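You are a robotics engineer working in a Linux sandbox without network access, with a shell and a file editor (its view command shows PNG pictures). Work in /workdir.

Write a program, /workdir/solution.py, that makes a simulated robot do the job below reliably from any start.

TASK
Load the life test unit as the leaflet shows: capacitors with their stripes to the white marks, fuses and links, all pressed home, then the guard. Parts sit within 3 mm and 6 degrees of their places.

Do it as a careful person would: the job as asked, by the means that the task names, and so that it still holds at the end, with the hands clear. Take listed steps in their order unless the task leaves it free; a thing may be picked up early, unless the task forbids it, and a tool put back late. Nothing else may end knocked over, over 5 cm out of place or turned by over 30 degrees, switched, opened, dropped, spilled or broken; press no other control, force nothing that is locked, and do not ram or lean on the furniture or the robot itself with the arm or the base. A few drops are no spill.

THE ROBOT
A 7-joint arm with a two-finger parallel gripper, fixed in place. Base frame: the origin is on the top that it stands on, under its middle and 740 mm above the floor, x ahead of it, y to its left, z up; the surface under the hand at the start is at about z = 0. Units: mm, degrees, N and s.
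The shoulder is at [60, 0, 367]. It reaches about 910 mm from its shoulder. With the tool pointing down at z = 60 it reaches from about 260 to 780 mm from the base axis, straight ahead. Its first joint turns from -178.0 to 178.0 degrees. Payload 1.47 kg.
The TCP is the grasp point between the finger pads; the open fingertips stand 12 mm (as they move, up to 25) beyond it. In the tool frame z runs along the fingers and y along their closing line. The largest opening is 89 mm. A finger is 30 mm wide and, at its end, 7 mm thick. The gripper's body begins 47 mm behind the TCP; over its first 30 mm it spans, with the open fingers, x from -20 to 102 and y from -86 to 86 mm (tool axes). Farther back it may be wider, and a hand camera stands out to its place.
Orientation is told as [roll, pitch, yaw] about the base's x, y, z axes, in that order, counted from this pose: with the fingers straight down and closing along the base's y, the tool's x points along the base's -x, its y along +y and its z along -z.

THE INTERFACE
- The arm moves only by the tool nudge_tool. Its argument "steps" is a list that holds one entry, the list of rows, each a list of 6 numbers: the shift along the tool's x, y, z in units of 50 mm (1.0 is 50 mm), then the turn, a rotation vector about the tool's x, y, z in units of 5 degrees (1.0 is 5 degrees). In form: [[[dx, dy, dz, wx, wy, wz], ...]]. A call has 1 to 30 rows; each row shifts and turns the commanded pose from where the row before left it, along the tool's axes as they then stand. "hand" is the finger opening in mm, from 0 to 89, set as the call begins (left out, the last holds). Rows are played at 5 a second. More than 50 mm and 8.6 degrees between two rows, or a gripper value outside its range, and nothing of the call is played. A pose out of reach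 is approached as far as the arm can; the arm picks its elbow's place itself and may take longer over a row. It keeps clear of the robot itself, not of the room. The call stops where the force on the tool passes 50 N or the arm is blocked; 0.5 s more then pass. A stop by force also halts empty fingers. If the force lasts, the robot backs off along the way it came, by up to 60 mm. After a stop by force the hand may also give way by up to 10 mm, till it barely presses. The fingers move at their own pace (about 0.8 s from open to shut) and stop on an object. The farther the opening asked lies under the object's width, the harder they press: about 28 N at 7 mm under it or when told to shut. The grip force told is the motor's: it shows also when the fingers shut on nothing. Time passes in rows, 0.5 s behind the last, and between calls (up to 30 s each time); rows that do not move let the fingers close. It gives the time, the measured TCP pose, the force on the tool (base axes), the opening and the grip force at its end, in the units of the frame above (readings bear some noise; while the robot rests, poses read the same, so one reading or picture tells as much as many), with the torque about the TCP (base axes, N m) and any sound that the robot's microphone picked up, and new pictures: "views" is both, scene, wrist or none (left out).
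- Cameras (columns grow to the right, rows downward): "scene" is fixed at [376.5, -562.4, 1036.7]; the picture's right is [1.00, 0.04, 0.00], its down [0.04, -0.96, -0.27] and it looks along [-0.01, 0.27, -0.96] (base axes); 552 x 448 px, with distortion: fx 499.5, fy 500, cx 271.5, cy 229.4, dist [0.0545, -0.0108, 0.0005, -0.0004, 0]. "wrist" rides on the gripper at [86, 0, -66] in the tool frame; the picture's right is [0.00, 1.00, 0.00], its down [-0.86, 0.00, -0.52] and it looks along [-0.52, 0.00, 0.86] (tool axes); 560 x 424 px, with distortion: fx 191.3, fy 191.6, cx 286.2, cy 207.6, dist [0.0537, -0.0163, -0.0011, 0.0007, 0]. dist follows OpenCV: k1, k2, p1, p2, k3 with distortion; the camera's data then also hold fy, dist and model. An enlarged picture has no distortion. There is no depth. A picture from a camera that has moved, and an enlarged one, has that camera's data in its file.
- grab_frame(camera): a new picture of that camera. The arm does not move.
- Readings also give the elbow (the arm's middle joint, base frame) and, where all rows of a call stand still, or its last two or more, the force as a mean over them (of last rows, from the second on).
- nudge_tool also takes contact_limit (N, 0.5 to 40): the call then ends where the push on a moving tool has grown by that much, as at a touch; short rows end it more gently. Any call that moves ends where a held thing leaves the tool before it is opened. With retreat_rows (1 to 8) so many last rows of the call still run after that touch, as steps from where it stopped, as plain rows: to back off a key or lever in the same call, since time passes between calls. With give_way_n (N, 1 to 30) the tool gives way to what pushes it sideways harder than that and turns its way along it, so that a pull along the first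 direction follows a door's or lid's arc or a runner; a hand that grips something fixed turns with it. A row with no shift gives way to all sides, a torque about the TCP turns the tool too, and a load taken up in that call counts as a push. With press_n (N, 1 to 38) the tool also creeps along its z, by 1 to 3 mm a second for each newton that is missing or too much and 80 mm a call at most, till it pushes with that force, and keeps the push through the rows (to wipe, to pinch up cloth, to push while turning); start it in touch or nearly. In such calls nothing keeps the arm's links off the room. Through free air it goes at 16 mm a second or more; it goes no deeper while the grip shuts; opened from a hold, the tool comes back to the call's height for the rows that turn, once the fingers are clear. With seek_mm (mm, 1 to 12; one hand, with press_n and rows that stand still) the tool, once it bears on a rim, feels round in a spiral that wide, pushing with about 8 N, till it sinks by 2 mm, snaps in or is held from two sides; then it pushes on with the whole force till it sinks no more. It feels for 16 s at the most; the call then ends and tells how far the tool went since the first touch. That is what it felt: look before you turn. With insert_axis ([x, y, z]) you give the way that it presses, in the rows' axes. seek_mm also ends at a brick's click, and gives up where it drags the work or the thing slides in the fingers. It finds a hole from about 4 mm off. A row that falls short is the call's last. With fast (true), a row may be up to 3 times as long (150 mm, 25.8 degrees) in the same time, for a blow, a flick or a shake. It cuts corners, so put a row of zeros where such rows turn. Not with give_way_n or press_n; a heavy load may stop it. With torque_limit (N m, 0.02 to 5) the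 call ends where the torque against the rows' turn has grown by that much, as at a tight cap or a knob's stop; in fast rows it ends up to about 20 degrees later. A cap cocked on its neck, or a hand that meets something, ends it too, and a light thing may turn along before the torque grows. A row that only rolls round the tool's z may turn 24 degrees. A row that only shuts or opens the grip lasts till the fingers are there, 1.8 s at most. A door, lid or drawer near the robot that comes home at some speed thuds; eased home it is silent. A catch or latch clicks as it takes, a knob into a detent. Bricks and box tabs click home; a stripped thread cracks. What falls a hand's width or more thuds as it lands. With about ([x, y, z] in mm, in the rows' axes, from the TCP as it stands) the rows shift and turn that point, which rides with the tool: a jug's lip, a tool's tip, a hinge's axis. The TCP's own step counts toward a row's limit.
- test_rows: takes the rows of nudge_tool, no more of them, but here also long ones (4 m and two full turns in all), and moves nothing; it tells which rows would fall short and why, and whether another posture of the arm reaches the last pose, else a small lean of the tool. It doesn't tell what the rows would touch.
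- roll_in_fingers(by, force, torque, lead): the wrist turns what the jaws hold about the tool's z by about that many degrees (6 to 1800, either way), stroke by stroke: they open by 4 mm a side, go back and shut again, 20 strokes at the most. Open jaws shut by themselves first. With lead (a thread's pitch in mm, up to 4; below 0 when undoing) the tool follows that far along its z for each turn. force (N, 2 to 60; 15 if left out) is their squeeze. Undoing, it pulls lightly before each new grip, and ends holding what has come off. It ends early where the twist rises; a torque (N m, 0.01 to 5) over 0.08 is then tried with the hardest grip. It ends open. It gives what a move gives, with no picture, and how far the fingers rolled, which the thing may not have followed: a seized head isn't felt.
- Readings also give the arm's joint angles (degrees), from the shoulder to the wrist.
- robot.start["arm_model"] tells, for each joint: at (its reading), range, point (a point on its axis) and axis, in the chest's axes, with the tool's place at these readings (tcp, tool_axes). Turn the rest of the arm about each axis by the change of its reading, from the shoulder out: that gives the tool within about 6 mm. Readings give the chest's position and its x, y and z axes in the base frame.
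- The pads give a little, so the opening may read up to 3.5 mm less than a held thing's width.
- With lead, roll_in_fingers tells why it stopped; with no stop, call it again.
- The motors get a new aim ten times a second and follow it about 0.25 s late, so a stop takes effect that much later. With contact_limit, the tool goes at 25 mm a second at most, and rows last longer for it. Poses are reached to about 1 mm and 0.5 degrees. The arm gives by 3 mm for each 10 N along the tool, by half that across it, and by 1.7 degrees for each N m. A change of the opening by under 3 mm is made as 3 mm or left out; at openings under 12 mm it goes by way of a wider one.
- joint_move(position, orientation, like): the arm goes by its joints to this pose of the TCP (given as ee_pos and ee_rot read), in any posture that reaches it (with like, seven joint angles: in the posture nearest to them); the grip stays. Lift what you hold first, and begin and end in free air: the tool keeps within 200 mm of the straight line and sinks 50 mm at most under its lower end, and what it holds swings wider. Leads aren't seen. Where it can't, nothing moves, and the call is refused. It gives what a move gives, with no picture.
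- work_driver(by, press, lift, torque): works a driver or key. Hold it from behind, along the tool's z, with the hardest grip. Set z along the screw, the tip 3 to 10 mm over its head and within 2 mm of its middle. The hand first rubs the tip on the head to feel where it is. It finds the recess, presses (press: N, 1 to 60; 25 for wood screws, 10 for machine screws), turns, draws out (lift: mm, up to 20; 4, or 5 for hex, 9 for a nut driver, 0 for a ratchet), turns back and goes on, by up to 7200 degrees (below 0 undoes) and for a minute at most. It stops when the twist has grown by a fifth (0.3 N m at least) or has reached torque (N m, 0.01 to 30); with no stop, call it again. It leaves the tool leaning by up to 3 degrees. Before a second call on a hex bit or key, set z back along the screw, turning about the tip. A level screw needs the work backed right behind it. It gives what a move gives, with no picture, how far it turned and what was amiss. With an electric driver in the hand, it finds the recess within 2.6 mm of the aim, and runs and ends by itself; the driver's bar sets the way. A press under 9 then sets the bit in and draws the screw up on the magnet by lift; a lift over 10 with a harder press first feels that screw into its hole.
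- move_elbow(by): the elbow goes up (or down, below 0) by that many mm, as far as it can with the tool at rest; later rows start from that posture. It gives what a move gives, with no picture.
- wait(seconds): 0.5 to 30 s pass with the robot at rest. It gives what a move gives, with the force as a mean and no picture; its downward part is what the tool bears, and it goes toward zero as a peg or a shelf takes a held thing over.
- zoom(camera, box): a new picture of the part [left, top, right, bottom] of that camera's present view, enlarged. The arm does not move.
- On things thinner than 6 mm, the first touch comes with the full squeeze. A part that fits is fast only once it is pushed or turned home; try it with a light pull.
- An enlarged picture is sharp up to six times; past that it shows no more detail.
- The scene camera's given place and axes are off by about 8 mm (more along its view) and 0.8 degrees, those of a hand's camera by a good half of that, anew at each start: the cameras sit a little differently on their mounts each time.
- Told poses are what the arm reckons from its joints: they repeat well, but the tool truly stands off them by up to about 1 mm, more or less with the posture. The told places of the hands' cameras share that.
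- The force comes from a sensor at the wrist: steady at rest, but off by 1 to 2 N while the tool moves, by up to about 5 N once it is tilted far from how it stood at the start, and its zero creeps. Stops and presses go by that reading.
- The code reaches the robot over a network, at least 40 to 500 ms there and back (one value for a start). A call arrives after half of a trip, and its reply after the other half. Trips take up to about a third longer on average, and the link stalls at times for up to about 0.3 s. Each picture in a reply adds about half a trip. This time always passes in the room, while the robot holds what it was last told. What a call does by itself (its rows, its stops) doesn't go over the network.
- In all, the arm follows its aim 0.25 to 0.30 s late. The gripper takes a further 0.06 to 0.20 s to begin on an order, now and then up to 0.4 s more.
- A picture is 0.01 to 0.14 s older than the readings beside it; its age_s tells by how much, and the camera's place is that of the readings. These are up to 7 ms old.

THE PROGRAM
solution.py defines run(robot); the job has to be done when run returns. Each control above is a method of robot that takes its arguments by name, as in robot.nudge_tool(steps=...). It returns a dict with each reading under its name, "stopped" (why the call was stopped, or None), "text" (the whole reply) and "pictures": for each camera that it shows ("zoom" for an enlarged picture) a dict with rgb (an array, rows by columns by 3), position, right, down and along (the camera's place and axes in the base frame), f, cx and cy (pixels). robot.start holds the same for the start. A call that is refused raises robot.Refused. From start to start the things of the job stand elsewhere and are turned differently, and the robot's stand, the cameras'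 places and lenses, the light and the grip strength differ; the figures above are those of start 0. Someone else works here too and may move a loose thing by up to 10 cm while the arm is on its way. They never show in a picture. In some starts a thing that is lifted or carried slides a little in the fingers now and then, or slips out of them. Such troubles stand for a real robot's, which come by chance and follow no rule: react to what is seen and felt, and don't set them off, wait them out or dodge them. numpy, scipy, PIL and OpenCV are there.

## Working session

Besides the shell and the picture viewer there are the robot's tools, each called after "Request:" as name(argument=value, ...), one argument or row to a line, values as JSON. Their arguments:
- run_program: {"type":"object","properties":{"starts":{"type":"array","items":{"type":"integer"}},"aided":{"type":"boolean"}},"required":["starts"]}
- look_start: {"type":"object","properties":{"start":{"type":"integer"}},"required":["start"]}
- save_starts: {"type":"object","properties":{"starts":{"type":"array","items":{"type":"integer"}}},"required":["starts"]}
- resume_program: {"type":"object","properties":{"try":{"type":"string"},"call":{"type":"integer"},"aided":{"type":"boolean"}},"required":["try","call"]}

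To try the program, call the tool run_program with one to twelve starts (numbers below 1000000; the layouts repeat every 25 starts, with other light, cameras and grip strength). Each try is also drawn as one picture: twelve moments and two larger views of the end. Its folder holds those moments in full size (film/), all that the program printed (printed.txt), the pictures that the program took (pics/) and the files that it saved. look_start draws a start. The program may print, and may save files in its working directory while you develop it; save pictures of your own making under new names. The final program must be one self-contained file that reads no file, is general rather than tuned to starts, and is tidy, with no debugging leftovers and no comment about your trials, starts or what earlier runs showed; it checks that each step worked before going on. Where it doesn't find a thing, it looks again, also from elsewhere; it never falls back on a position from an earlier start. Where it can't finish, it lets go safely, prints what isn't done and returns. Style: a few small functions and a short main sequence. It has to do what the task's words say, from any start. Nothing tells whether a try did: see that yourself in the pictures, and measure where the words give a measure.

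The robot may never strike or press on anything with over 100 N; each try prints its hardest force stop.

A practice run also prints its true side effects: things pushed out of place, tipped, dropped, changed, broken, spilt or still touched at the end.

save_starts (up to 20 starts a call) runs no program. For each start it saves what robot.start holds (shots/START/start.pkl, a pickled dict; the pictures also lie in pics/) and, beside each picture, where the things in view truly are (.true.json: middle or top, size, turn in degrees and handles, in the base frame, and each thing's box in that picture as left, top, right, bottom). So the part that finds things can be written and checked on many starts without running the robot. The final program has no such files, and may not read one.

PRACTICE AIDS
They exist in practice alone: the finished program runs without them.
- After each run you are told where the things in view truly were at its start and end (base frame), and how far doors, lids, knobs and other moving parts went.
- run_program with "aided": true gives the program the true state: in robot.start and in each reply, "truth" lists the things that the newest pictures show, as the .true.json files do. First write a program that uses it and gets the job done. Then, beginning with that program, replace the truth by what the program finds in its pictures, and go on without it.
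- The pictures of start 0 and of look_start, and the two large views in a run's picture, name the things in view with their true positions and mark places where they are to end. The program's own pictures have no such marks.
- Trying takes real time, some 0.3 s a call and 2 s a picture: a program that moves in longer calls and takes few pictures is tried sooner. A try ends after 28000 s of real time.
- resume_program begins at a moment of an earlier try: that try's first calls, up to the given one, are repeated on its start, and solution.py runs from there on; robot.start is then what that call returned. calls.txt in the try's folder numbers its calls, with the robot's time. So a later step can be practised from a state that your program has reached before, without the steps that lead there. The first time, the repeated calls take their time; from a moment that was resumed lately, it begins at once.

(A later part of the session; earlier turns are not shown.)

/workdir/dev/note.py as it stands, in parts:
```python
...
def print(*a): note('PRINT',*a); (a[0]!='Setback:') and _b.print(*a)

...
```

```bash
cd /workdir; sed -n 147,170p runs/026_start100/log.txt | cut -c1-150; echo; grep -n "push\|touch\|home" runs/026_start116/log.txt | sed -n 1,45p | cut -c1-150
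```

```text
t688 c397 cpu94 [043] before press
t693 c399 cpu94  touch [0.62 0.32 0.24] [-0.5, -0.1, 1.4]
t696 c401 cpu94    push [-0.5  0.4 -2.2] [-1.  -0.1 -0.2] [-1.9  0.9  4.7] None
t698 c402 cpu94    push [-1.8  1.3 -4.4] [-1.1  0.  -0.2] [-1.7  0.5  7.9] None
t699 c403 cpu94    push [-2.8  2.  -6.6] [-1.3  0.3 -0.2] [-0.4 -0.3 10.4] None
t700 c404 cpu94    push [-3.4  2.4 -8.8] [-1.2  0.2 -0.2] [-2.1  0.8 15.7] None
t702 c405 cpu94    push [ -5.1   3.6 -11. ] [-1.4  0.2 -0.3] [-0.5  0.1 17.9] None
t704 c406 cpu94    push [ -5.6   4.1 -13.2] [-1.4  0.2 -0.3] [-2.3  1.3 22.1] None
t705 c407 cpu94    push [ -7.1   5.1 -15.4] [-1.5  0.3 -0.3] [-0.6  0.3 24. ] None
t706 c408 cpu94    push [ -7.6   5.6 -17.6] [-1.5  0.3 -0.3] [-2.   0.1 27.8] None
t708 c409 cpu94    push [ -8.8   6.3 -19.8] [-1.6  0.4 -0.3] [-1.3  1.2 32.1] None
t709 c410 cpu94    push [-10.1   7.4 -22. ] [-1.6  0.4 -0.3] [-1.2  0.5 34.8] None
t711 c411 cpu94    push [-10.9   8.1 -24.2] [-1.7  0.5 -0.4] [-1.2  0.1 37.7] None
t712 c412 cpu94    push [-11.6   8.5 -25.5] [-1.7  0.5 -0.4] [-2.1  0.8 39.7] None
t718 c416 cpu94 [044] home blue capacitor at [ 472.  -302.4   55.1] z[0.01 0.01 1.  ] sup 0.89 col 0.72 mar 0 True -0.16 [ 0.  -0.2  0.  -0.9 -0.  -0.
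t718 c416 cpu94  ===== 3 call 416
t718 c416 cpu95  MOVE socket3 brown capacitor [ 240.11 -206.99   23.03] False True 3.80 45.21 45.00 0.71 [ 331.9 -112.8   35.3    0.     0.   -15. ] 2
t727 c421 cpu96 [045] hover brown capacitor at [ 240.8 -207.1   22.9] z[-0.71 -0.7  -0.01] sup 0.91 col 0.93 mar 0 0.67 0.56 | err [-0.1  0.  -2.1] ti
t732 c423 cpu96  down False [ 0.35 -0.18 -0.01] [-0.1, -0.3, 0.5] 
t733 c424 cpu96  grip 24.80 25 27.50 [0.0, -0.1, 1.0]
t738 c428 cpu96 [046] held brown capacitor at [ 240.5 -207.8   68.1] z[-0.71 -0.7  -0.01] sup 0.94 col 0.86 mar 0 [ 0.2 -0.5  0.9 -0.  -0.1 -5. ] | er
t738 c429 cpu96  refused joint_move was refused: it found no way there; nothing moved [-70.  19.  -6. 148.  51.  55.  13.] [ 49.  38. -59. 126.  10.  
t746 c434 cpu96 [047] held brown capacitor at [ 332.3 -112.4   79.2] z[ 0. -0.  1.] sup 0.9 col 0.75 mar 0 [ 0.3  0.1 -0.9  0.  -0.  -0.3] | err [-0.7
t752 c437 cpu96  settle [-0.2  -0.02 -0.39 -0.11 -0.04 -0.  ]

42:t263 c164 cpu54  touch [0.64 0.36 6.74] [0.2, 0.2, 0.8]
43:t265 c166 cpu54    push [-0.6  0.1 -2.2] [-0.8  0.3  0. ] [0.2 0.8 3.5] None
44:t267 c167 cpu54    push [-1.5  0.3 -4.4] [-0.3  1.2 -0.8] [-0.2  1.9  6.6] None
45:t268 c168 cpu54    push [-2.6  0.8 -6.6] [-1.   2.4 -1.5] [0.5 2.3 7.7] None
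46:t269 c169 cpu54    push [-3.   1.4 -8.8] [-0.3  2.7 -1.7] [-0.1  2.3 11.2] None
47:t271 c170 cpu54    push [ -4.1   2.  -11. ] [-0.2  2.8 -2. ] [-0.6  1.7 13.7] None
48:t272 c171 cpu54    push [ -5.2   2.5 -13.2] [-1.2  3.  -2.9] [-0.2  0.6 15.8] None
49:t273 c172 cpu54    push [ -6.    2.7 -15.4] [-1.1  3.1 -3.4] [-0.8  0.5 18.7] None
50:t274 c173 cpu54    push [ -7.2   2.9 -17.6] [-1.4  3.  -3.9] [-0.7  0.8 21.1] None
51:t276 c174 cpu54    push [ -8.2   3.1 -19.8] [-1.5  3.  -4.1] [-0.6  0.6 24.1] None
52:t277 c175 cpu54    push [ -9.3   3.3 -22. ] [-1.5  2.8 -7.1] [ 2.2 -0.1 22. ] snap
53:t278 c176 cpu54    push [ -8.4   3.2 -24.2] [-0.9  2.9 -7.2] [-0.3  0.8 25.7] None
54:t280 c177 cpu54    push [ -9.7   3.5 -26.4] [-1.   2.8 -7.2] [ 0.7  0.8 28.4] None
55:t284 c181 cpu54 [021] home blue capacitor at [585.9 -48.7  55.5] z[0. 0. 1.] sup 0.89 col 0.74 mar 0 True -0.46 [-0.1 -0.2  0.1 -1.1 -0.  -0. ] | e
82:t404 c249 cpu74  touch [0.36 0.22 5.21] [0.6, 0.3, 0.8]
83:t407 c251 cpu74    push [-0.6  0.1 -2.2] [ 0.  -0.1 -0.1] [-0.2  1.1  4.2] None
84:t408 c252 cpu74    push [-1.8  0.4 -4.4] [-0.5  0.  -0.5] [-0.3  0.5  6.9] None
85:t409 c253 cpu74    push [-2.8  0.5 -6.6] [-0.2  0.  -1. ] [-0.5 -0.2 11.1] None
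86:t411 c254 cpu74    push [-4.2  0.6 -8.8] [-1.1 -0.4 -2.2] [ 0.1 -0.3 11.5] None
87:t412 c255 cpu74    push [ -4.4   0.4 -11. ] [-1.3 -0.4 -5.3] [1.5 0.  9.7] snap
88:t413 c256 cpu74    push [ -3.7   0.3 -13.2] [-0.7 -0.5 -5.5] [-1.8  0.1 15.6] None
89:t415 c257 cpu74    push [ -5.9   0.5 -15.4] [-0.8 -0.5 -5.5] [-0.5  0.2 18. ] None
90:t419 c261 cpu74 [032] home brown capacitor at [527.6 -47.6  51.5] z[0.   0.02 1.  ] sup 0.86 col 0.65 mar 0 True -0.29 [ 0.4 -0.7  0.   0.2  0.  -0
113:t516 c316 cpu84  touch [ 0.59 -0.31  5.51] [0.4, 0.2, 1.1]
114:t519 c318 cpu84    push [-0.6  0.1 -2.2] [-0.4  0.2  0. ] [-0.4 -0.1  4.4] None
115:t520 c319 cpu84    push [-1.9  0.1 -4.4] [-0.6  0.2  0.1] [0.1 0.5 8. ] None
116:t522 c320 cpu84    push [-2.9  0.3 -6.6] [-0.7  0.3  0.1] [-0.2  0.1 11.8] None
117:t523 c321 cpu84    push [-4.1  0.4 -8.8] [-0.8  0.3  0.1] [ 0.5  0.5 15. ] None
118:t524 c322 cpu84    push [ -4.9   0.6 -11. ] [-0.8  0.3  0.1] [-1.1  0.2 21.4] None
119:t526 c323 cpu84    push [ -7.1   0.8 -13.2] [-0.9  0.3  0.1] [-1.1  0.7 24.8] None
120:t527 c324 cpu84    push [ -8.4   1.  -15.4] [-1.   0.4  0. ] [-0.8 -0.4 28.2] None
121:t528 c325 cpu84    push [ -9.6   1.  -17.6] [-1.   0.3  0. ] [-1.8  0.8 32.6] None
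122:t530 c326 cpu84    push [-11.3   1.2 -19.8] [-1.4  0.2  0. ] [-0.4  1.  35.2] None
123:t531 c327 cpu84    push [-12.2   1.5 -21.9] [-1.4  0.3  0. ] [-0.8  0.5 39.1] None
124:t536 c331 cpu84 [041] home blue capacitor at [469.9 -46.6  55.4] z[-0.    0.02  1.  ] sup 0.42 col 0.58 mar 0 True 5.51 [-0.   0.2 -0.  -0.2  0.3 
140:t615 c378 cpu96  touch [-0.25 -0.58  4.3 ] [0.4, 0.0, 0.6]
141:t618 c380 cpu96    push [-0.6  0.1 -2.2] [0.5 0.  0. ] [0.4 0.9 4.2] None
142:t619 c381 cpu96    push [-1.7  0.4 -4.4] [0.3 0.1 0. ] [0.1 0.5 7.7] None
143:t620 c382 cpu96    push [-2.7  0.6 -6.6] [ 0.4  0.2 -0.1] [-0.2  0.1 11.9] None
144:t622 c383 cpu96    push [-4.1  0.8 -8.8] [-0.6  0.1 -0.9] [-0.4  0.5 15. ] None
145:t623 c384 cpu96    push [ -5.2   1.  -11. ] [-0.7  0.1 -1.7] [-0.3 -0.1 18. ] None
146:t624 c385 cpu96    push [ -6.2   1.1 -13.2] [-0.6  0.1 -2.1] [-0.7  0.3 20.4] None
147:t626 c386 cpu96    push [ -7.2   1.2 -15.4] [-0.8  0.4 -4.7] [ 0.9  1.  18.9] snap
148:t627 c387 cpu96    push [ -6.7   1.4 -17.6] [-0.7  0.4 -4.7] [-2.4 -0.2 26.2] None
149:t628 c388 cpu96    push [ -9.4   1.6 -19.8] [-0.8  0.4 -4.7] [-0.5 -0.5 28.5] None
```

```bash
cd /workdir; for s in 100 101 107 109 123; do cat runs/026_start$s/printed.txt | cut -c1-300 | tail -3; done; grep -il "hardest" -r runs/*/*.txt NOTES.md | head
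```

```text
CAP setbacks
CAP setbacks
CAP time
The unit is loaded and its guard is on.
CAP time
runs/020_start23/log.txt
runs/020_start3/log.txt
runs/020_start4/log.txt
```

```bash
cd /workdir; grep -v "  push\|  ease" runs/026_start100/log.txt | grep -n "" | sed -n '/===== 4/,$p' | cut -d: -f2- | cut -c1-215 | awk '{$2="";$3="";print}' | tail -75
```

```text
t919   [060] sight socket4 2 [ 0.09 -0.06] 0.89
t925   settle [ 0.17 -0.37 -0.07 -0.12 0.14 -0.04]
t930   peck 1.50 [-0.13 0.01 7.57] True [-0.2 0. 0.6 0.05 0.02 0.01]
t933   sink [-0.03 0.21 6.17] True [-1.5, 0.8, 2.9]
t940   [061] before press
t945   touch [-0.14 -0.45 6.88] [-0.4, 0.2, 0.9]
t967   [062] home blue capacitor at [ 396.2 -296.6 55.3] z[0. 0. 1.] sup 0.82 col 0.72 mar 0 True -0.42 [ 0.4 -0. 0.1 -0.1 0. -0.1] | err [-0.8 -0.6 -0.7] tilt 0 yaw -45/-45
t967   ===== 5 call 562
t967   MOVE socket5 brown capacitor [ 322.76 -159.88 22.84] False True 5.05 43.73 45.00 -0.71 [ 331.9 -112.8 35.3 0. 0. -15. ] 25 35
t978   [063] hover brown capacitor at [ 322.8 -159.9 22.8] z[-0.94 -0.35 0.02] sup 0.0 col 0.0 mar 0 0.00 0.00 | err [ 70.6 -24.8 -2.2] tilt 90 yaw -164/-66
t990   [064] measure brown capacitor at [ 301.4 -169. 7.4] z[0.36 0.37 0.86] sup [0. 0.12] col [0. 0.] mar 262 | err [ 45.3 -36.1 -20.2] tilt 90 yaw -164/-68
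t990   PRINT Setback: no brown capacitor is there
t990   SETBACK no brown capacitor is there
t1000   find_unit 0.45 2.01 0.00
t1037   posture differs [-54. 1. -22. 150. 21. 60. -89.] [-75. 1. -1. 150. 21. 60. -89.]
t1038   [065] measure brown capacitor at [ 253.6 -131.1 23.1] z[-0.27 0.96 -0.01] sup [0.83 0.87] col [0.91 0.89] mar 181 | err [-0.6 0. -1.9] tilt 90 yaw -164/-164
t1038   stock []
t1038   MOVE socket5 brown capacitor [ 253.61 -131.07 23.13] False True 9.44 47.22 45.00 0.71 [ 332.1 -113.2 35.3 0. 0. 135. ] 25 35
t1050   [066] hover brown capacitor at [ 253.6 -131.4 23. ] z[-0.27 0.96 -0.01] sup 0.98 col 0.73 mar 0 0.33 0.29 | err [-0.5 -0.2 -2. ] tilt 90 yaw -164/-164
t1055   down False [0.18 0.12 0.94] [-0.5, -0.2, 0.3]
t1057   grip 24.50 25 28.60 [-0.3, -0.2, 0.7]
t1061   [067] held brown capacitor at [ 264.3 -128.1 65.9] z[-0.27 0.96 -0.01] sup 0.97 col 0.89 mar 0 [-0.1 -0.1 0.6 0.1 -0. 0.5] | err [-0.9 -0. -1.1] tilt 90 yaw -164/-164
t1071   [068] held brown capacitor at [ 331.7 -113.6 79.7] z[0. 0. 1.] sup 0.95 col 0.85 mar 0 [-0.9 1.6 -0.6 0.1 -0. 0.5] | err [-0.3 0.4 -0.3] tilt 0 yaw 135/135
t1076   settle [ 0.43 -0.22 0.12 0.18 -0.03 -0.1 ]
t1082   peck 1.50 [-0.13 -0.06 0.7 ] True [ 0. -0.1 0.3 0.03 -0.01 -0.01]
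t1083   sink [-0.23 -0.06 0.7 ] True [-0.1, -0.2, 0.5]
t1088   MOVE socket5 brown capacitor [ 331.82 -113.21 35.97] True True 1.64 0.07 0.12 -0.00 [ 437.2 -337. 51.2 -0. 0.1 -45. ] 25 35
t1098   find_unit 0.68 0.43 0.00
t1105   [069] hover brown capacitor at [ 330.6 -113.2 35.9] z[ 0. -0. 1.] sup 0.9 col 0.93 mar 0 1.19 1.19 | err [-1.4 0.8 -0.1] tilt 0 yaw 135/136
t1110   down False [ 0.04 -0.47 0.39] [0.1, -0.4, 0.5]
t1111   grip 24.80 25 27.50 [-0.1, -0.2, 0.4]
t1116   [070] held brown capacitor at [ 330.4 -114.1 80.5] z[-0. 0. 1.] sup 0.87 col 0.75 mar 0 [ 0.2 0.7 -0.3 0.1 -0.1 1. ] | err [-1.6 0.9 -0.5] tilt 0 yaw 136/136
t1124   [071] held brown capacitor at [ 437.1 -337.7 115.9] z[-0. -0. 1.] sup 0.85 col 0.76 mar 0 [-0.2 0.1 -0.4 0.3 -0.3 1.7] | err [ 0.1 -0.7 -0.1] tilt 0 yaw -46/-44
t1124   [072] sight socket5 2 [ 0.15 -0.03] 0.89
t1130   settle [ 0.14 -0.07 -0.33 -0.04 -0.12 -0.13]
t1135   peck 1.50 [ 0.41 -0.5 8.13] True [ 0.8 -0.5 0.2 -0.02 -0.02 0.02]
t1137   peck 3.50 [ 0.13 -0.54 7.93] True [ 1.2 -0.5 0.6 -0.06 -0.05 0.03]
t1140   sink [ 0.55 -0.69 5.73] True [0.4, -0.4, 0.2]
t1148   [073] before press
t1154   touch [-0.25 -0.4 5.19] [-0.4, 0.0, 1.0]
t1173   [074] home brown capacitor at [ 437.5 -337.5 51.1] z[-0. -0. 1.] sup 0.83 col 0.67 mar 0 True -0.21 [ 0.1 0.3 -0. 0.3 0. -0.2] | err [-0.5 0.5 -0.9] tilt 0 yaw -45/-45
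t1173   ===== 6 call 679
t1173   MOVE socket6 yellow fuse [ 524.94 -432.19 34.11] True True 1.31 15.73 15.11 -0.26 [ 317. -293.7 57.5 -0. 0.1 -45. ] 8.80 18.80
t1182   find_unit 0.57 1.19 0.00
t1188   [075] hover yellow fuse at [ 525.3 -431.9 34.1] z[0.01 0.02 1. ] sup 0.75 col 0.95 mar 0 0.48 0.70 | err [-0.8 0.1 -0.5] tilt 1 yaw 107/107
t1193   down False [-0.09 -0.05 0.15] [-0.2, -0.5, 0.4]
t1194   grip 8.80 8.80 26.30 [2.3, -1.0, 0.7]
t1198   STOPPED nudge_tool stopped in row 4: the held thing left the tool; the commanded pose is now the measured one
t1200   PRINT Setback: the part has slipped out
t1200   SETBACK the part has slipped out
t1207   find_unit 0.55 1.57 0.00
t1249   [076] measure yellow fuse at [ 523.3 -431.6 35.7] z[ 0.06 -0.07 1. ] sup [0.89 0.93] col [1. 0.97] mar 256 | err [-0. -0.2 -1.9] tilt 5 yaw 107/-73
t1249   stock []
t1249   MOVE socket6 yellow fuse [ 523.31 -431.6 35.69] True True 1.74 10.56 14.89 0.26 [ 315.6 -292.7 57.5 -0. 0.1 -45.1] 8.80 18.80
t1260   find_unit 0.51 0.87 0.00
t1266   [077] hover yellow fuse at [ 523.2 -431.8 35.7] z[ 0.06 -0.07 1. ] sup 0.87 col 1.0 mar 0 0.27 0.21 | err [-0.2 -0.5 -1.9] tilt 5 yaw 107/-73
t1271   down False [ 0.46 -0.65 0.71] [-0.3, -0.4, 0.4]
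t1273   grip 9.20 8.80 27.90 [-3.8, -2.7, 0.4]
t1277   STOPPED nudge_tool stopped in row 4: the held thing left the tool; the commanded pose is now the measured one
t1278   PRINT Setback: the part has slipped out
t1278   SETBACK the part has slipped out
t1286   find_unit 0.51 1.38 1.00
t1300   posture differs [-37. 0. -13. 125. 3. 58. 37.] [-51. 1. 1. 125. 3. 57. 38.]
t1324   [078] measure yellow fuse at [ 521.5 -429.6 37. ] z[ 0.06 -0.08 1. ] sup [0.85 0.82] col [0.96 0.98] mar 229 | err [-0.8 -0.2 -1.5] tilt 6 yaw 107/107
t1324   stock []
t1324   MOVE socket6 yellow fuse [ 521.49 -429.65 37.05] True True 2.05 14.20 14.94 -0.26 [ 315.6 -292.5 57.5 0.2 0. 134.8] 28.80 38.80
t1335   find_unit 0.60 0.18 0.00
t1341   [079] hover yellow fuse at [ 521.5 -429.9 37. ] z[ 0.07 -0.07 1. ] sup 0.82 col 0.89 mar 0 0.25 0.76 | err [-0.9 -0.5 -1.6] tilt 6 yaw 107/107
t1346   down False [-0.03 -0.77 0.06] [-0.3, -0.4, 0.4]
t1347   grip 28.90 28.80 26.80 [3.5, 1.8, 0.6]
t1351   STOPPED nudge_tool stopped in row 4: the held thing left the tool; the commanded pose is now the measured one
t1352   PRINT Setback: the part has slipped out
t1352   SETBACK the part has slipped out
t1356   PRINT CAP setbacks
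t1356   END wall 2237.94
```

View /workdir/runs/026_start100/film.png

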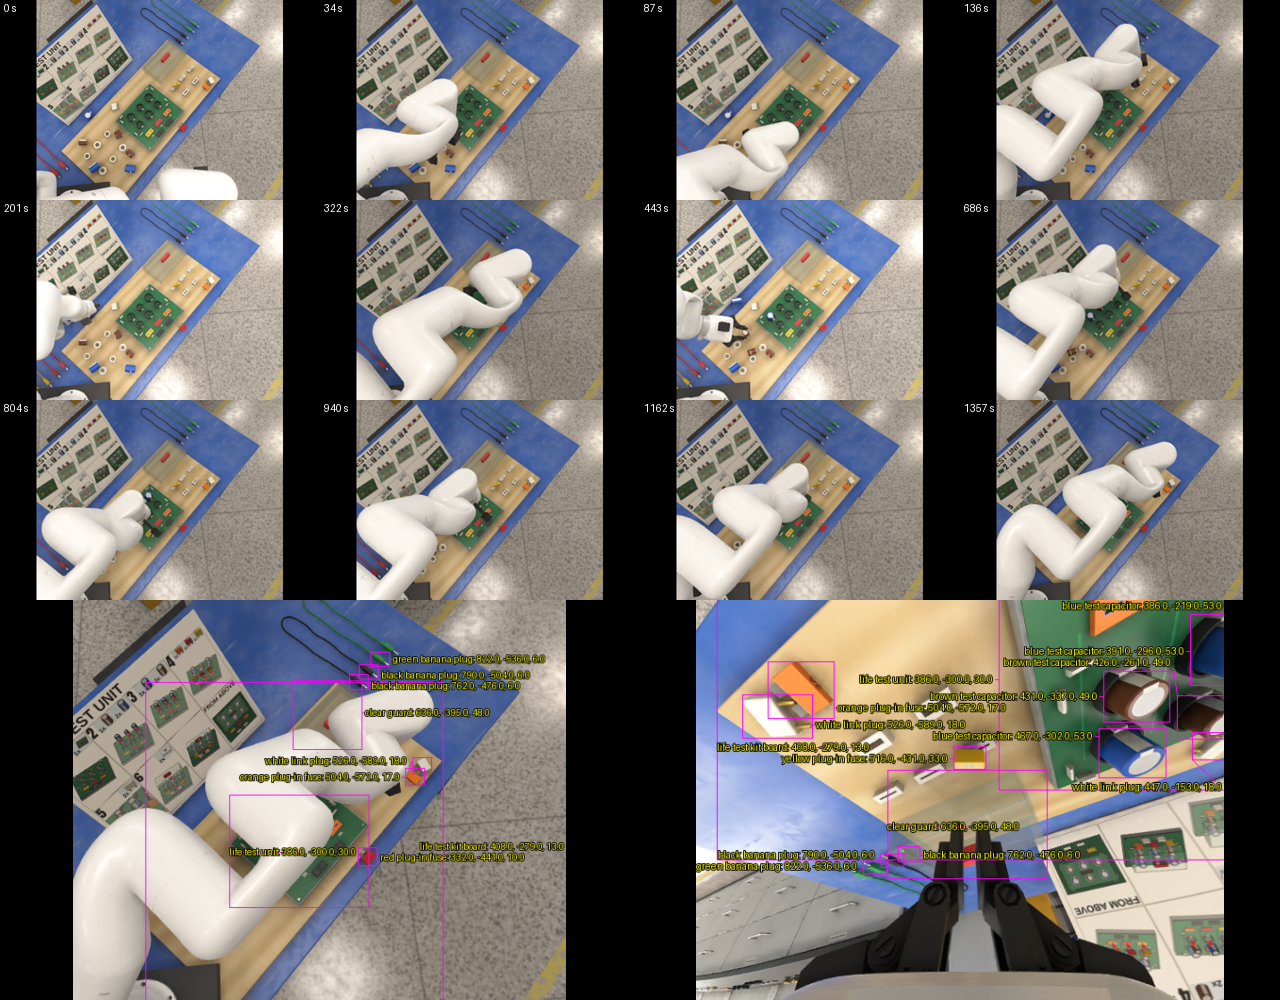

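```bash
cd /workdir; cat dev/ns.py; python - <<'E'
import cv2,glob,numpy as np
ims=[cv2.imread(f'/workdir/runs/026_start100/n{i:03d}.jpg') for i in (75,76,78)]
im=np.hstack(ims); im=cv2.resize(im,None,fx=1.3,fy=1.3,interpolation=cv2.INTER_CUBIC); cv2.imwrite('/workdir/dev/a.png',im)
import pickle
S=pickle.load(open('/workdir/runs/026_start100/state6.pkl','rb'))
np.set_printoptions(precision=2,suppress=True)
K=S['kit']
for k,T in S['parts']:
    L=np.linalg.inv(K)@T; print(k[:2],L[:3,3],'x',L[:3,0],'z',L[:3,2])
E
python - <<'E'
import pickle,numpy as np
np.set_printoptions(precision=2,suppress=True)
import sys; sys.path.insert(0,'/workdir/dev')
F=pickle.load(open('/workdir/dev/fits.pkl','rb')); print(type(F), list(F)[:3] if isinstance(F,dict) else len(F))
K=pickle.load(open('/workdir/dev/kits.pkl','rb')); print(type(K))
x=F[0]; print(type(x)); print(x if not isinstance(x,list) else x[:1])
print(K[0])
E
```

```text
import sys,glob,cv2,numpy as np
# ns.py rundir [first last | list]: sheet of note pictures
d=sys.argv[1]; fs=sorted(glob.glob(d+'/n[0-9]*.jpg'))
if len(sys.argv)>2:
    want=set()
    for a in sys.argv[2:]:
        want|=set(range(int(a.split('-')[0]),int(a.split('-')[-1])+1))
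    fs=[f for f in fs if int(f[-7:-4]) in want]
rows=[[]];W=1920
for f in fs:
    im=cv2.imread(f)
    if sum(i.shape[1] for i in rows[-1])+im.shape[1]>W: rows.append([])
    rows[-1].append(im)
out=[]
for r in rows:
    h=max(i.shape[0] for i in r); r=np.hstack([np.pad(i,((0,h-i.shape[0]),(0,0),(0,0))) for i in r]); out.append(r)
w=max(r.shape[1] for r in out)
cv2.imwrite('/workdir/dev/a.png',np.vstack([np.pad(r,((0,0),(0,w-r.shape[1]),(0,0))) for r in out]))
('red', 'guard') [242.78  84.56  71.68] x [-1.  0.  0.] z [0. 0. 1.]
('yellow', 'fuse') [186.96 -29.29  34.84] x [-0.88  0.47 -0.01] z [-0.01  0.01  1.  ]
('red', 'fuse') [  57.05 -172.55    7.34] x [-1.    0.04 -0.  ] z [-0.03 -0.92 -0.39]
('orange', 'fuse') [ 271.45 -135.45   16.  ] x [-0.03 -1.    0.  ] z [-1.    0.03 -0.  ]
('white', 'link') [-67.22 120.63  17.17] x [ 0.64  0.77 -0.01] z [-0.77  0.64  0.  ]
('white', 'link') [ 310.26 -134.48   16.9 ] x [-0.41 -0.91  0.01] z [ 0.91 -0.41  0.  ]
<class 'list'> 299
<class 'list'>
<class 'dict'>
{'s': 0, 'i': 0, 'T': array([[   0.71,   -0.71,    0.01,  645.88],
       [  -0.71,   -0.71,    0.  , -390.33],
       [   0.  ,   -0.01,   -1.  ,   72.52],
       [   0.  ,    0.  ,    0.  ,    1.  ]]), 'sup': array([0.87, 0.85]), 'cover': np.float64(2256.3418850956205), 'e': array([-0.27,  0.6 , 49.02]), 'dt': np.float64(179.61772180013378), 'time': 0.7095825672149658, 't': {'name': 'clear guard', 'centre': [646.0, -391.0, 48.0], 'size': [190.0, 108.0, 72.0], 'yaw': -45.0, 'tilt': 0, 'foot_top_z': [12.0, 84.0]}}
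(array([[   0.71,    0.71,    0.  ,  413.85],
       [  -0.71,    0.71,    0.  , -278.99],
       [   0.  ,    0.  ,    1.  ,    0.  ],
       [   0.  ,    0.  ,    0.  ,    1.  ]]), array([[  0.7 ,   0.71,   0.  , 535.26],
       [ -0.71,   0.7 ,   0.  , -91.69],
       [  0.  ,   0.  ,   1.  ,   0.  ],
       [  0.  ,   0.  ,   0.  ,   1.  ]]))
```

View /workdir/dev/a.png

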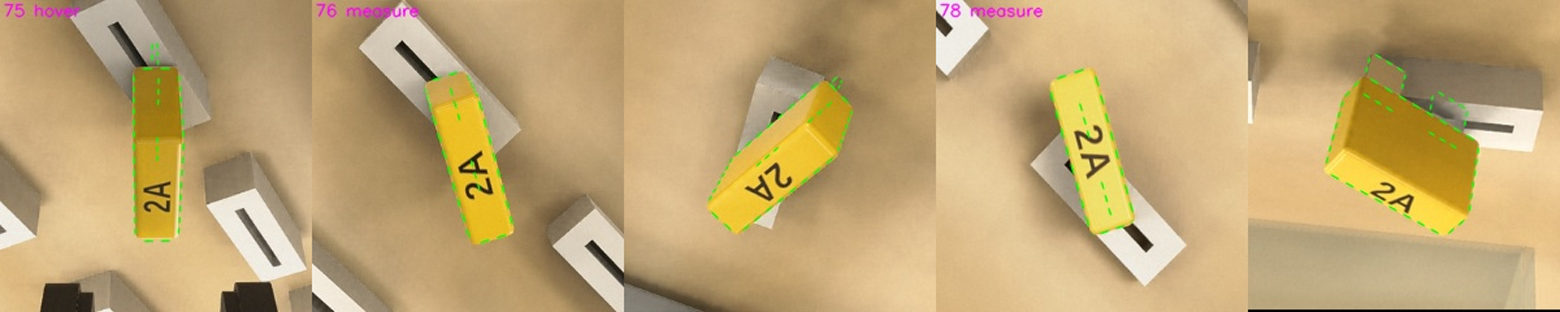

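```bash
cd /workdir; python - <<'E'
import pickle,numpy as np
np.set_printoptions(precision=2,suppress=True)
F=pickle.load(open('/workdir/dev/fits.pkl','rb'))
K=pickle.load(open('/workdir/dev/kits.pkl','rb'))
SL=np.array([(175,-25),(235,-25),(295,-25),(190,-80),(260,-80)])
for f in F:
    t=f['t']
    if 'fuse' in t['name'] or 'link' in t['name']:
        L=np.linalg.inv(K[f['s']][0])@f['T']; d=L[:2,3]-SL; i=np.hypot(*d.T).argmin()
        if np.hypot(*d[i])<32 or t['foot_top_z'][1]>30: print(f['s'],t['name'],'slot',i,d[i],'z',L[2,3].round(1),'x',L[:3,0],'z',L[:3,2],t['tilt'],t['foot_top_z'])
E
```

```text
0 yellow plug-in fuse slot 0 [12.32 -3.76] z 34.7 x [-0.89  0.46 -0.01] z [-0.01  0.01  1.  ] 0 [14.0, 46.0]
2 orange plug-in fuse slot 3 [-130.55  -95.41] z 9.3 x [-0.99 -0.1   0.  ] z [-0.   -0.01 -1.  ] 180 [0.0, 32.0]
3 red plug-in fuse slot 3 [26.33 14.23] z 16.1 x [ 0.69 -0.73 -0.01] z [-0.73 -0.69 -0.  ] 90 [12.0, 21.0]
4 yellow plug-in fuse slot 2 [-17.05 -25.43] z 15.3 x [-0.99  0.17  0.02] z [ 0.17  0.99 -0.03] 90 [12.0, 21.0]
5 red plug-in fuse slot 0 [-59.7  199.96] z 10.3 x [-0.95  0.32 -0.01] z [ 0.01 -0.   -1.  ] 180 [0.0, 32.0]
8 yellow plug-in fuse slot 4 [-6.54 25.24] z 15.4 x [0.54 0.84 0.  ] z [ 0.84 -0.54 -0.01] 90 [12.0, 21.0]
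11 yellow plug-in fuse slot 1 [22.15  1.49] z 25.3 x [-0.33 -0.91  0.24] z [-0.74  0.41  0.53] 58 [8.0, 39.0]
11 red plug-in fuse slot 0 [  5.77 -24.48] z 15.0 x [-1.    0.    0.01] z [0.   1.   0.02] 90 [12.0, 21.0]
11 white link plug slot 3 [-104.03 -101.96] z 9.5 x [ 1.   -0.07 -0.  ] z [-0. -0. -1.] 180 [0.0, 34.0]
13 orange plug-in fuse slot 1 [ 4.53 25.21] z 16.2 x [ 0.25  0.97 -0.  ] z [ 0.97 -0.25 -0.01] 90 [12.0, 21.0]
13 white link plug slot 0 [-9.2 21.3] z 17.4 x [0.05 1.   0.01] z [-1.    0.05 -0.  ] 90 [12.0, 23.0]
14 yellow plug-in fuse slot 2 [ 9.5  26.19] z 15.3 x [ 0.9   0.43 -0.01] z [ 0.43 -0.9   0.01] 90 [12.0, 21.0]
14 red plug-in fuse slot 0 [22.83 21.06] z 15.5 x [-0.07 -1.   -0.  ] z [ 1.   -0.07  0.  ] 90 [12.0, 21.0]
16 yellow plug-in fuse slot 2 [ -6.59 -18.2 ] z 15.8 x [-0.98 -0.18  0.  ] z [-0.18  0.98  0.01] 90 [12.0, 21.0]
16 white link plug slot 3 [ 8.86 25.34] z 16.3 x [ 0.04 -1.    0.  ] z [ 1.    0.04 -0.01] 90 [12.0, 23.0]
17 yellow plug-in fuse slot 2 [-3.35 26.18] z 15.2 x [0.72 0.7  0.01] z [ 0.7  -0.72  0.02] 90 [12.0, 21.0]
17 orange plug-in fuse slot 0 [  0.72 -26.83] z 15.0 x [-0.02 -1.    0.01] z [ 1.   -0.02 -0.  ] 90 [12.0, 21.0]
20 red plug-in fuse slot 2 [10.19 28.3 ] z 15.5 x [ 0.93  0.36 -0.01] z [ 0.36 -0.93 -0.01] 90 [12.0, 21.0]
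20 orange plug-in fuse slot 4 [19.   19.45] z 15.3 x [-0.81  0.59  0.01] z [-0.59 -0.81 -0.  ] 90 [12.0, 21.0]
23 yellow plug-in fuse slot 1 [0.1  0.23] z 34.1 x [ 1.  0. -0.] z [ 0.   -0.03  1.  ] 0 [13.0, 45.0]
```

```bash
cd /workdir; grep -v "  push\|  ease" runs/026_start101/log.txt | sed -n '/===== 9/,$p' | cut -c1-235 | awk '{$2="";$3="";print}' | head -40; echo; grep -v "  push\|  ease" runs/026_start102/log.txt | sed -n '/===== cover/,$p' | cut -c1-235 | awk '{$2="";$3="";print}' | head -60
```

```text
t1612   ===== 9 call 1020
t1612   MOVE socket9 link [597.16 227.04 15.91] True True 10.82 37.08 52.47 -0.79 [412.3 114.6 57.4 -0. 0. -90. ] 30.00 40.00
t1616   find_unit 0.61 0.33 0.00
t1623   [113] hover link at [598.1 227. 15.8] z[-0.02 1. 0.02] sup 0.98 col 0.99 mar 0 0.92 0.80 | err [ 0.2 0. -2.3] tilt 90 yaw -179/1
t1628   down False [ 0.06 0.17 -0.37] [-1.5, -0.2, 0.2]
t1629   grip 30.10 30.00 27.70 [-1.4, -0.2, 0.0]
t1633   [114] held link at [598.1 226.5 60. ] z[-0.02 1. 0.01] sup 0.87 col 0.94 mar 0 [ 0.4 0.7 -0.5 0.1 0.3 0.1] | err [ 0.2 0.5 -2.1] tilt 90 yaw -179/1
t1633   PRINT Setback: the goal of the move is not in free air
t1633   SETBACK the goal of the move is not in free air
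t1650   sink [ 0.19 1.92 -0.35] True [-1.2, -0.4, 0.4]
t1657   find_unit 0.62 0.60 0.00
t1695   [115] measure link at [597.6 230.3 15.1] z[-0.02 1. -0. ] sup [0.9 0.82] col [0.97 0.9 ] mar 402 | err [-0.3 0.3 -2.9] tilt 90 yaw -179/-179
t1695   stock []
t1695   MOVE socket9 link [597.61 230.3 15.13] True True 12.22 37.55 52.47 -0.79 [412.4 115.2 57.4 0. 0. 89.9] 30.00 40.00
t1700   find_unit 0.66 0.88 1.00
t1707   [116] hover link at [597.8 230. 15.1] z[-0.02 1. 0.01] sup 0.9 col 0.99 mar 0 0.32 0.76 | err [-0.1 0. -3. ] tilt 90 yaw -179/-179
t1712   down False [-0.12 0.02 0.4 ] [-1.2, -0.2, 0.0]
t1714   grip 30.10 30.00 28.20 [-1.2, 0.0, 0.1]
t1718   [117] held link at [597.9 229.7 58.4] z[-0.02 1. -0. ] sup 0.91 col 0.94 mar 0 [ 0.2 -1. -0.3 0. -0.3 0.1] | err [ 0. -0.3 -3.6] tilt 90 yaw -179/-179
t1718   PRINT Setback: the goal of the move is not in free air
t1718   SETBACK the goal of the move is not in free air
t1735   sink [0.28 2.32 0.04] True [-1.2, -0.1, 0.3]
t1742   find_unit 0.62 1.12 1.00
t1778   [118] measure link at [597.4 233.3 15.3] z[-0.02 1. -0.01] sup [0.92 0.73] col [0.97 0.9 ] mar 410 | err [-0.5 0.3 -2.6] tilt 90 yaw -179/1
t1778   stock []
t1778   MOVE socket9 link [597.41 233.32 15.34] True True 11.17 37.79 52.47 -0.79 [412.3 115.1 57.4 -0. 0. -90.1] 30.00 40.00
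t1783   find_unit 0.65 1.05 1.00
t1789   [119] hover link at [597.5 232.9 15.3] z[-0.02 1. 0.01] sup 0.91 col 0.99 mar 0 0.42 0.89 | err [-0.4 -0.1 -2.8] tilt 90 yaw -179/1
t1793   down False [-0.36 0.77 0.21] [-1.3, -0.1, 0.1]
t1795   grip 30.10 30.00 27.70 [-1.5, -0.3, 0.3]
t1799   [120] held link at [596.5 232.8 59.2] z[-0.02 1. -0.01] sup 0.88 col 0.94 mar 0 [-0.7 0.6 0.3 -0.1 0.2 0.1] | err [-0.4 0.8 -2.7] tilt 90 yaw -179/1
t1799   PRINT Setback: the goal of the move is not in free air
t1799   SETBACK the goal of the move is not in free air
t1816   sink [ 0.04 1.76 -0.21] True [-1.0, -0.2, 0.5]
t1820   PRINT CAP setbacks
t1820   END wall 2752.49

t1437   ===== cover call 918
t1445   [112] measure guard at [ 645.8 -390.5 71.3] z[-0.01 -0.01 -1. ] sup [0.99 0.93] col [0.88 1. ] mar 55 | err [-0. 0.9 47.8] tilt 0 yaw -45/135
t1450   find_unit 0.57 0.90 0.00
t1458   [113] hover guard at [ 646.3 -390.3 71.4] z[ 0.01 -0.01 1. ] sup 1.0 col 0.98 mar 0 0.53 0.72 | err [ 0.1 0.9 -1.1] tilt 0 yaw -45/135
t1463   down False [-0.04 0.09 0.25] [0.0, -1.0, 0.2]
t1464   grip 14.10 13 27.60 [0.0, -1.3, 0.3]
t1468   [114] held guard at [ 646.4 -390.2 115.9] z[ 0. -0. 1.] sup 0.94 col 0.97 mar 0 [-0.1 -0.3 0. -0. -0.1 -0.2] | err [ 0.4 0.8 -1.6] tilt 0 yaw -45/134
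t1475   [115] held guard at [ 415.5 -279.3 141.2] z[-0. -0. 1.] sup 0.85 col 0.97 mar 0 [-0.5 -0.1 -0. 0. -0.1 -0.2] | err [ 0.5 -0.2 -1.3] tilt 0 yaw -45/134
t1479   settle [-0.2 -0.01 -0.2 0.18 -0.01 0.15]
t1484   peck 1.50 [-0.44 0.54 6. ] True [ 0.2 0. -0.1 0. 0.02 -0.01]
t1486   sink [-0.54 0.74 5.6 ] True [-0.1, -0.9, -1.7]
t1486   PRINT Setback: the guard does not go down between its tabs
t1486   SETBACK the guard does not go down between its tabs
t1507   sink [-0.49 -0.14 0.22] True [0.3, -1.3, -0.3]
t1514   find_unit 0.56 0.58 0.00
t1546   [116] measure guard at [ 646.2 -389.9 70.7] z[ 0.05 0.05 -1. ] sup [0.97 1. ] col [0.98 0.99] mar 72 | err [-0. -0.1 47.2] tilt 0 yaw -45/134
t1546   stock []
t1554   [117] measure guard at [ 646.5 -390.1 70.9] z[ 0.05 0.05 -1. ] sup [1. 1.] col [0.99 1. ] mar 41 | err [ 0.2 -0.4 47.4] tilt 0 yaw -45/-46
t1559   find_unit 0.69 0.31 0.00
t1565   [118] hover guard at [ 645.5 -390.3 71. ] z[ 0.01 -0.01 1. ] sup 1.0 col 0.99 mar 0 0.96 0.73 | err [ 0.3 1. -1.5] tilt 0 yaw -45/-46
t1569   down False [-0.66 0.22 0.06] [-0.1, -1.1, -0.3]
t1570   grip 14.10 13 28.10 [-0.5, -1.4, 0.9]
t1575   [119] held guard at [ 645.7 -389.1 115.3] z[ 0. -0. 1.] sup 0.94 col 0.99 mar 0 [-1. 0.6 -0. 0. 0.1 -0.4] | err [-0.4 1. -1.2] tilt 0 yaw -46/-46
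t1581   [120] held guard at [ 414.7 -277.8 141.9] z[-0. -0. 1.] sup 0.8 col 0.99 mar 0 [-0.7 0.6 0.1 0.1 0.1 -0.5] | err [-0.2 0.3 -1.6] tilt 0 yaw -45/-46
t1586   settle [-0.26 -0.27 0.33 0.08 0.2 0.15]
t1591   peck 1.50 [-0.11 -0.06 5.93] True [-0.5 0.3 -0.1 -0.06 -0.06 0.02]
t1594   sink [-0.5 -0.05 -1.27] True [-0.2, -1.4, -2.0]
t1606   [121] measure guard at [ 414.4 -278.7 92.5] z[-0.22 0.1 -0.97] sup [0.93 0.82] col [0.99 0.94] mar 65 | err [ 4.7 -2.1 44.3] tilt 0 yaw -45/135
t1606   guard [3.91 3.91] [179.88 0.13]
t1606   PRINT Setback: the guard does not sit in its place
t1606   SETBACK the guard does not sit in its place
t1613   find_unit 0.33 0.20 0.00
t1648   [122] measure guard at [243.5 57.9 62.2] z[ 0.69 0.71 -0.12] sup [0.35 0.44] col [0. 0.55] mar 15 | err [-188.4 319.4 -6.8] tilt 0 yaw -45/65
t1655   [123] measure guard at [237.9 67.4 48. ] z[-0.83 0.39 -0.41] sup [0.12 0.24 0.06] col [0.25 0.55 0. ] mar 6 | err [-156.9 336.9 -13.9] tilt 0 yaw -45/-62
t1666   [124] measure guard at [263. 48.9 64.5] z[-0.15 -0.97 -0.2 ] sup [0.03 0.11] col [0. 0.16] mar 16 | err [-148.4 351.7 -2.7] tilt 0 yaw -45/-92
t1678   [125] measure guard at [216.3 40. 69.9] z[-0.46 -0.86 0.23] sup [0.35 0.05] col [0.4 0. ] mar 50 | err [-187.4 340. -7.7] tilt 0 yaw -45/2
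t1682   [126] measure guard at [211.9 41.8 74. ] z[-0.47 0.87 0.16] sup [0.46 0. 0.08] col [0.29 0. 0. ] mar -211 | err [-191.6 299.6 -2.1] tilt 0 yaw -45/-4
t1691   [127] measure guard at [222.2 -7.2 65.3] z[-0.64 0.65 0.41] sup [0.13 0.11] col [0. 0.] mar 7 | err [-177.1 255.9 -16.6] tilt 0 yaw -45/-49
t1691   stock [('guard', 1)]
t1726   [128] measure guard at [230.6 34.9 70.4] z[ 0.72 0.7 -0. ] sup [0.26 0.46] col [0. 0.41] mar 86 | err [-202. 296.8 -1.6] tilt 0 yaw -45/-46
t1733   [129] measure guard at [232.6 48.6 61.9] z[ 0.02 -0.81 0.58] sup [0.08 0.21 0.08] col [0.26 0.38 0. ] mar 75 | err [-182.9 347.5 -24.4] tilt 0 yaw -45/70
t1742   [130] measure guard at [254.7 8.5 58.9] z[-0.6 0.76 -0.24] sup [0.17 0.08] col [0. 0.] mar 8 | err [-145.5 268.9 -7.2] tilt 0 yaw -45/66
t1749   [131] measure guard at [259.1 -21.2 64.4] z[ 0.39 -0.9 0.2 ] sup [0.35 0.12] col [0. 0.] mar 11 | err [-165.4 279.9 -12.6] tilt 0 yaw -45/58
t1756   [132] measure guard at [229.4 3.7 60.4] z[-0.25 0.91 -0.34] sup [0.03 0.02] col [0. 0.] mar 1 | err [-179.5 260.5 -3.3] tilt 0 yaw -45/78
t1756   stock [('guard', 1)]
t1791   [133] measure guard at [241.1 94. 59.5] z[-0.03 -0.8 0.6 ] sup [0.12 0.3 ] col [0.35 0.35] mar 27 | err [-173. 392.7 -27.1] tilt 0 yaw -45/34
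t1797   [134] measure guard at [237.3 92.8 49. ] z[-0.69 -0.22 0.69] sup [0.17 0.1 0.03] col [0.44 0.33 0.06] mar 72 | err [-160.8 377.1 -39.9] tilt 0 yaw -45/26
t1809   [135] measure guard at [251. 66.3 68.4] z[0.95 0.29 0.08] sup [0.06 0.22] col [0. 0.42] mar 84 | err [-187.3 338.2 -5.5] tilt 0 yaw -45/-121
t1813   [136] measure guard at [261.5 98. 62.5] z[0.8 0.53 0.29] sup [0. 0.06 0.14] col [0. 0.15 0.38] mar 24 | err [-173. 364. -16.6] tilt 0 yaw -45/-133
t1820   [137] measure guard at [375. 160.3 69.9] z[0.51 0.86 0.05] sup [0. 0.21] col [0. 0.28] mar 48 | err [-52.4 418.2 -3.3] tilt 0 yaw -45/-38
t1823   posture differs [ 25. -1. 10. 146. 84. 2. 57.] [ 35. -1. 0. 146. 82. 2. 59.]
t1826   [138] measure guard at [375.4 170.4 64.2] z[ 0.99 0.01 -0.14] sup [0. 0.19 0.01] col [0. 0.24 0. ] mar -309 | err [-63.9 449.1 -4.4] tilt 0 yaw -45/-51
t1836   [139] measure guard at [329.4 179.4 54.9] z[-0.9 0.28 -0.32] sup [0.07 0.13] col [0.02 0.15] mar 16 | err [-63.5 451.5 -9.2] tilt 0 yaw -45/-150
t1836   stock [('guard', 1)]
t1836   PRINT Setback: the guard is not to be found
t1836   SETBACK the guard is not to be found
t1844   find_unit 0.43 0.36 0.00
t1876   [140] measure guard at [207.1 63.3 60. ] z[ 0.65 0.76 -0.07] sup [0.14 0.32] col [0. 0.55] mar 22 | err [-223.8 323.8 -10.3] tilt 0 yaw -45/-34
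t1884   [141] measure guard at [232.9 60. 58.8] z[-0.28 -0.78 0.56] sup [0.18 0.23 0.07] col [0.31 0.42 0. ] mar 105 | err [-175.2 358.1 -26.9] tilt 0 yaw -45/65
t1892   [142] measure guard at [246.8 50.2 77.1] z[-0.07 0.84 -0.54] sup [0.25 0.12] col [0. 0.19] mar 2 | err [-166.4 308.7 18.3] tilt 0 yaw -45/79
```

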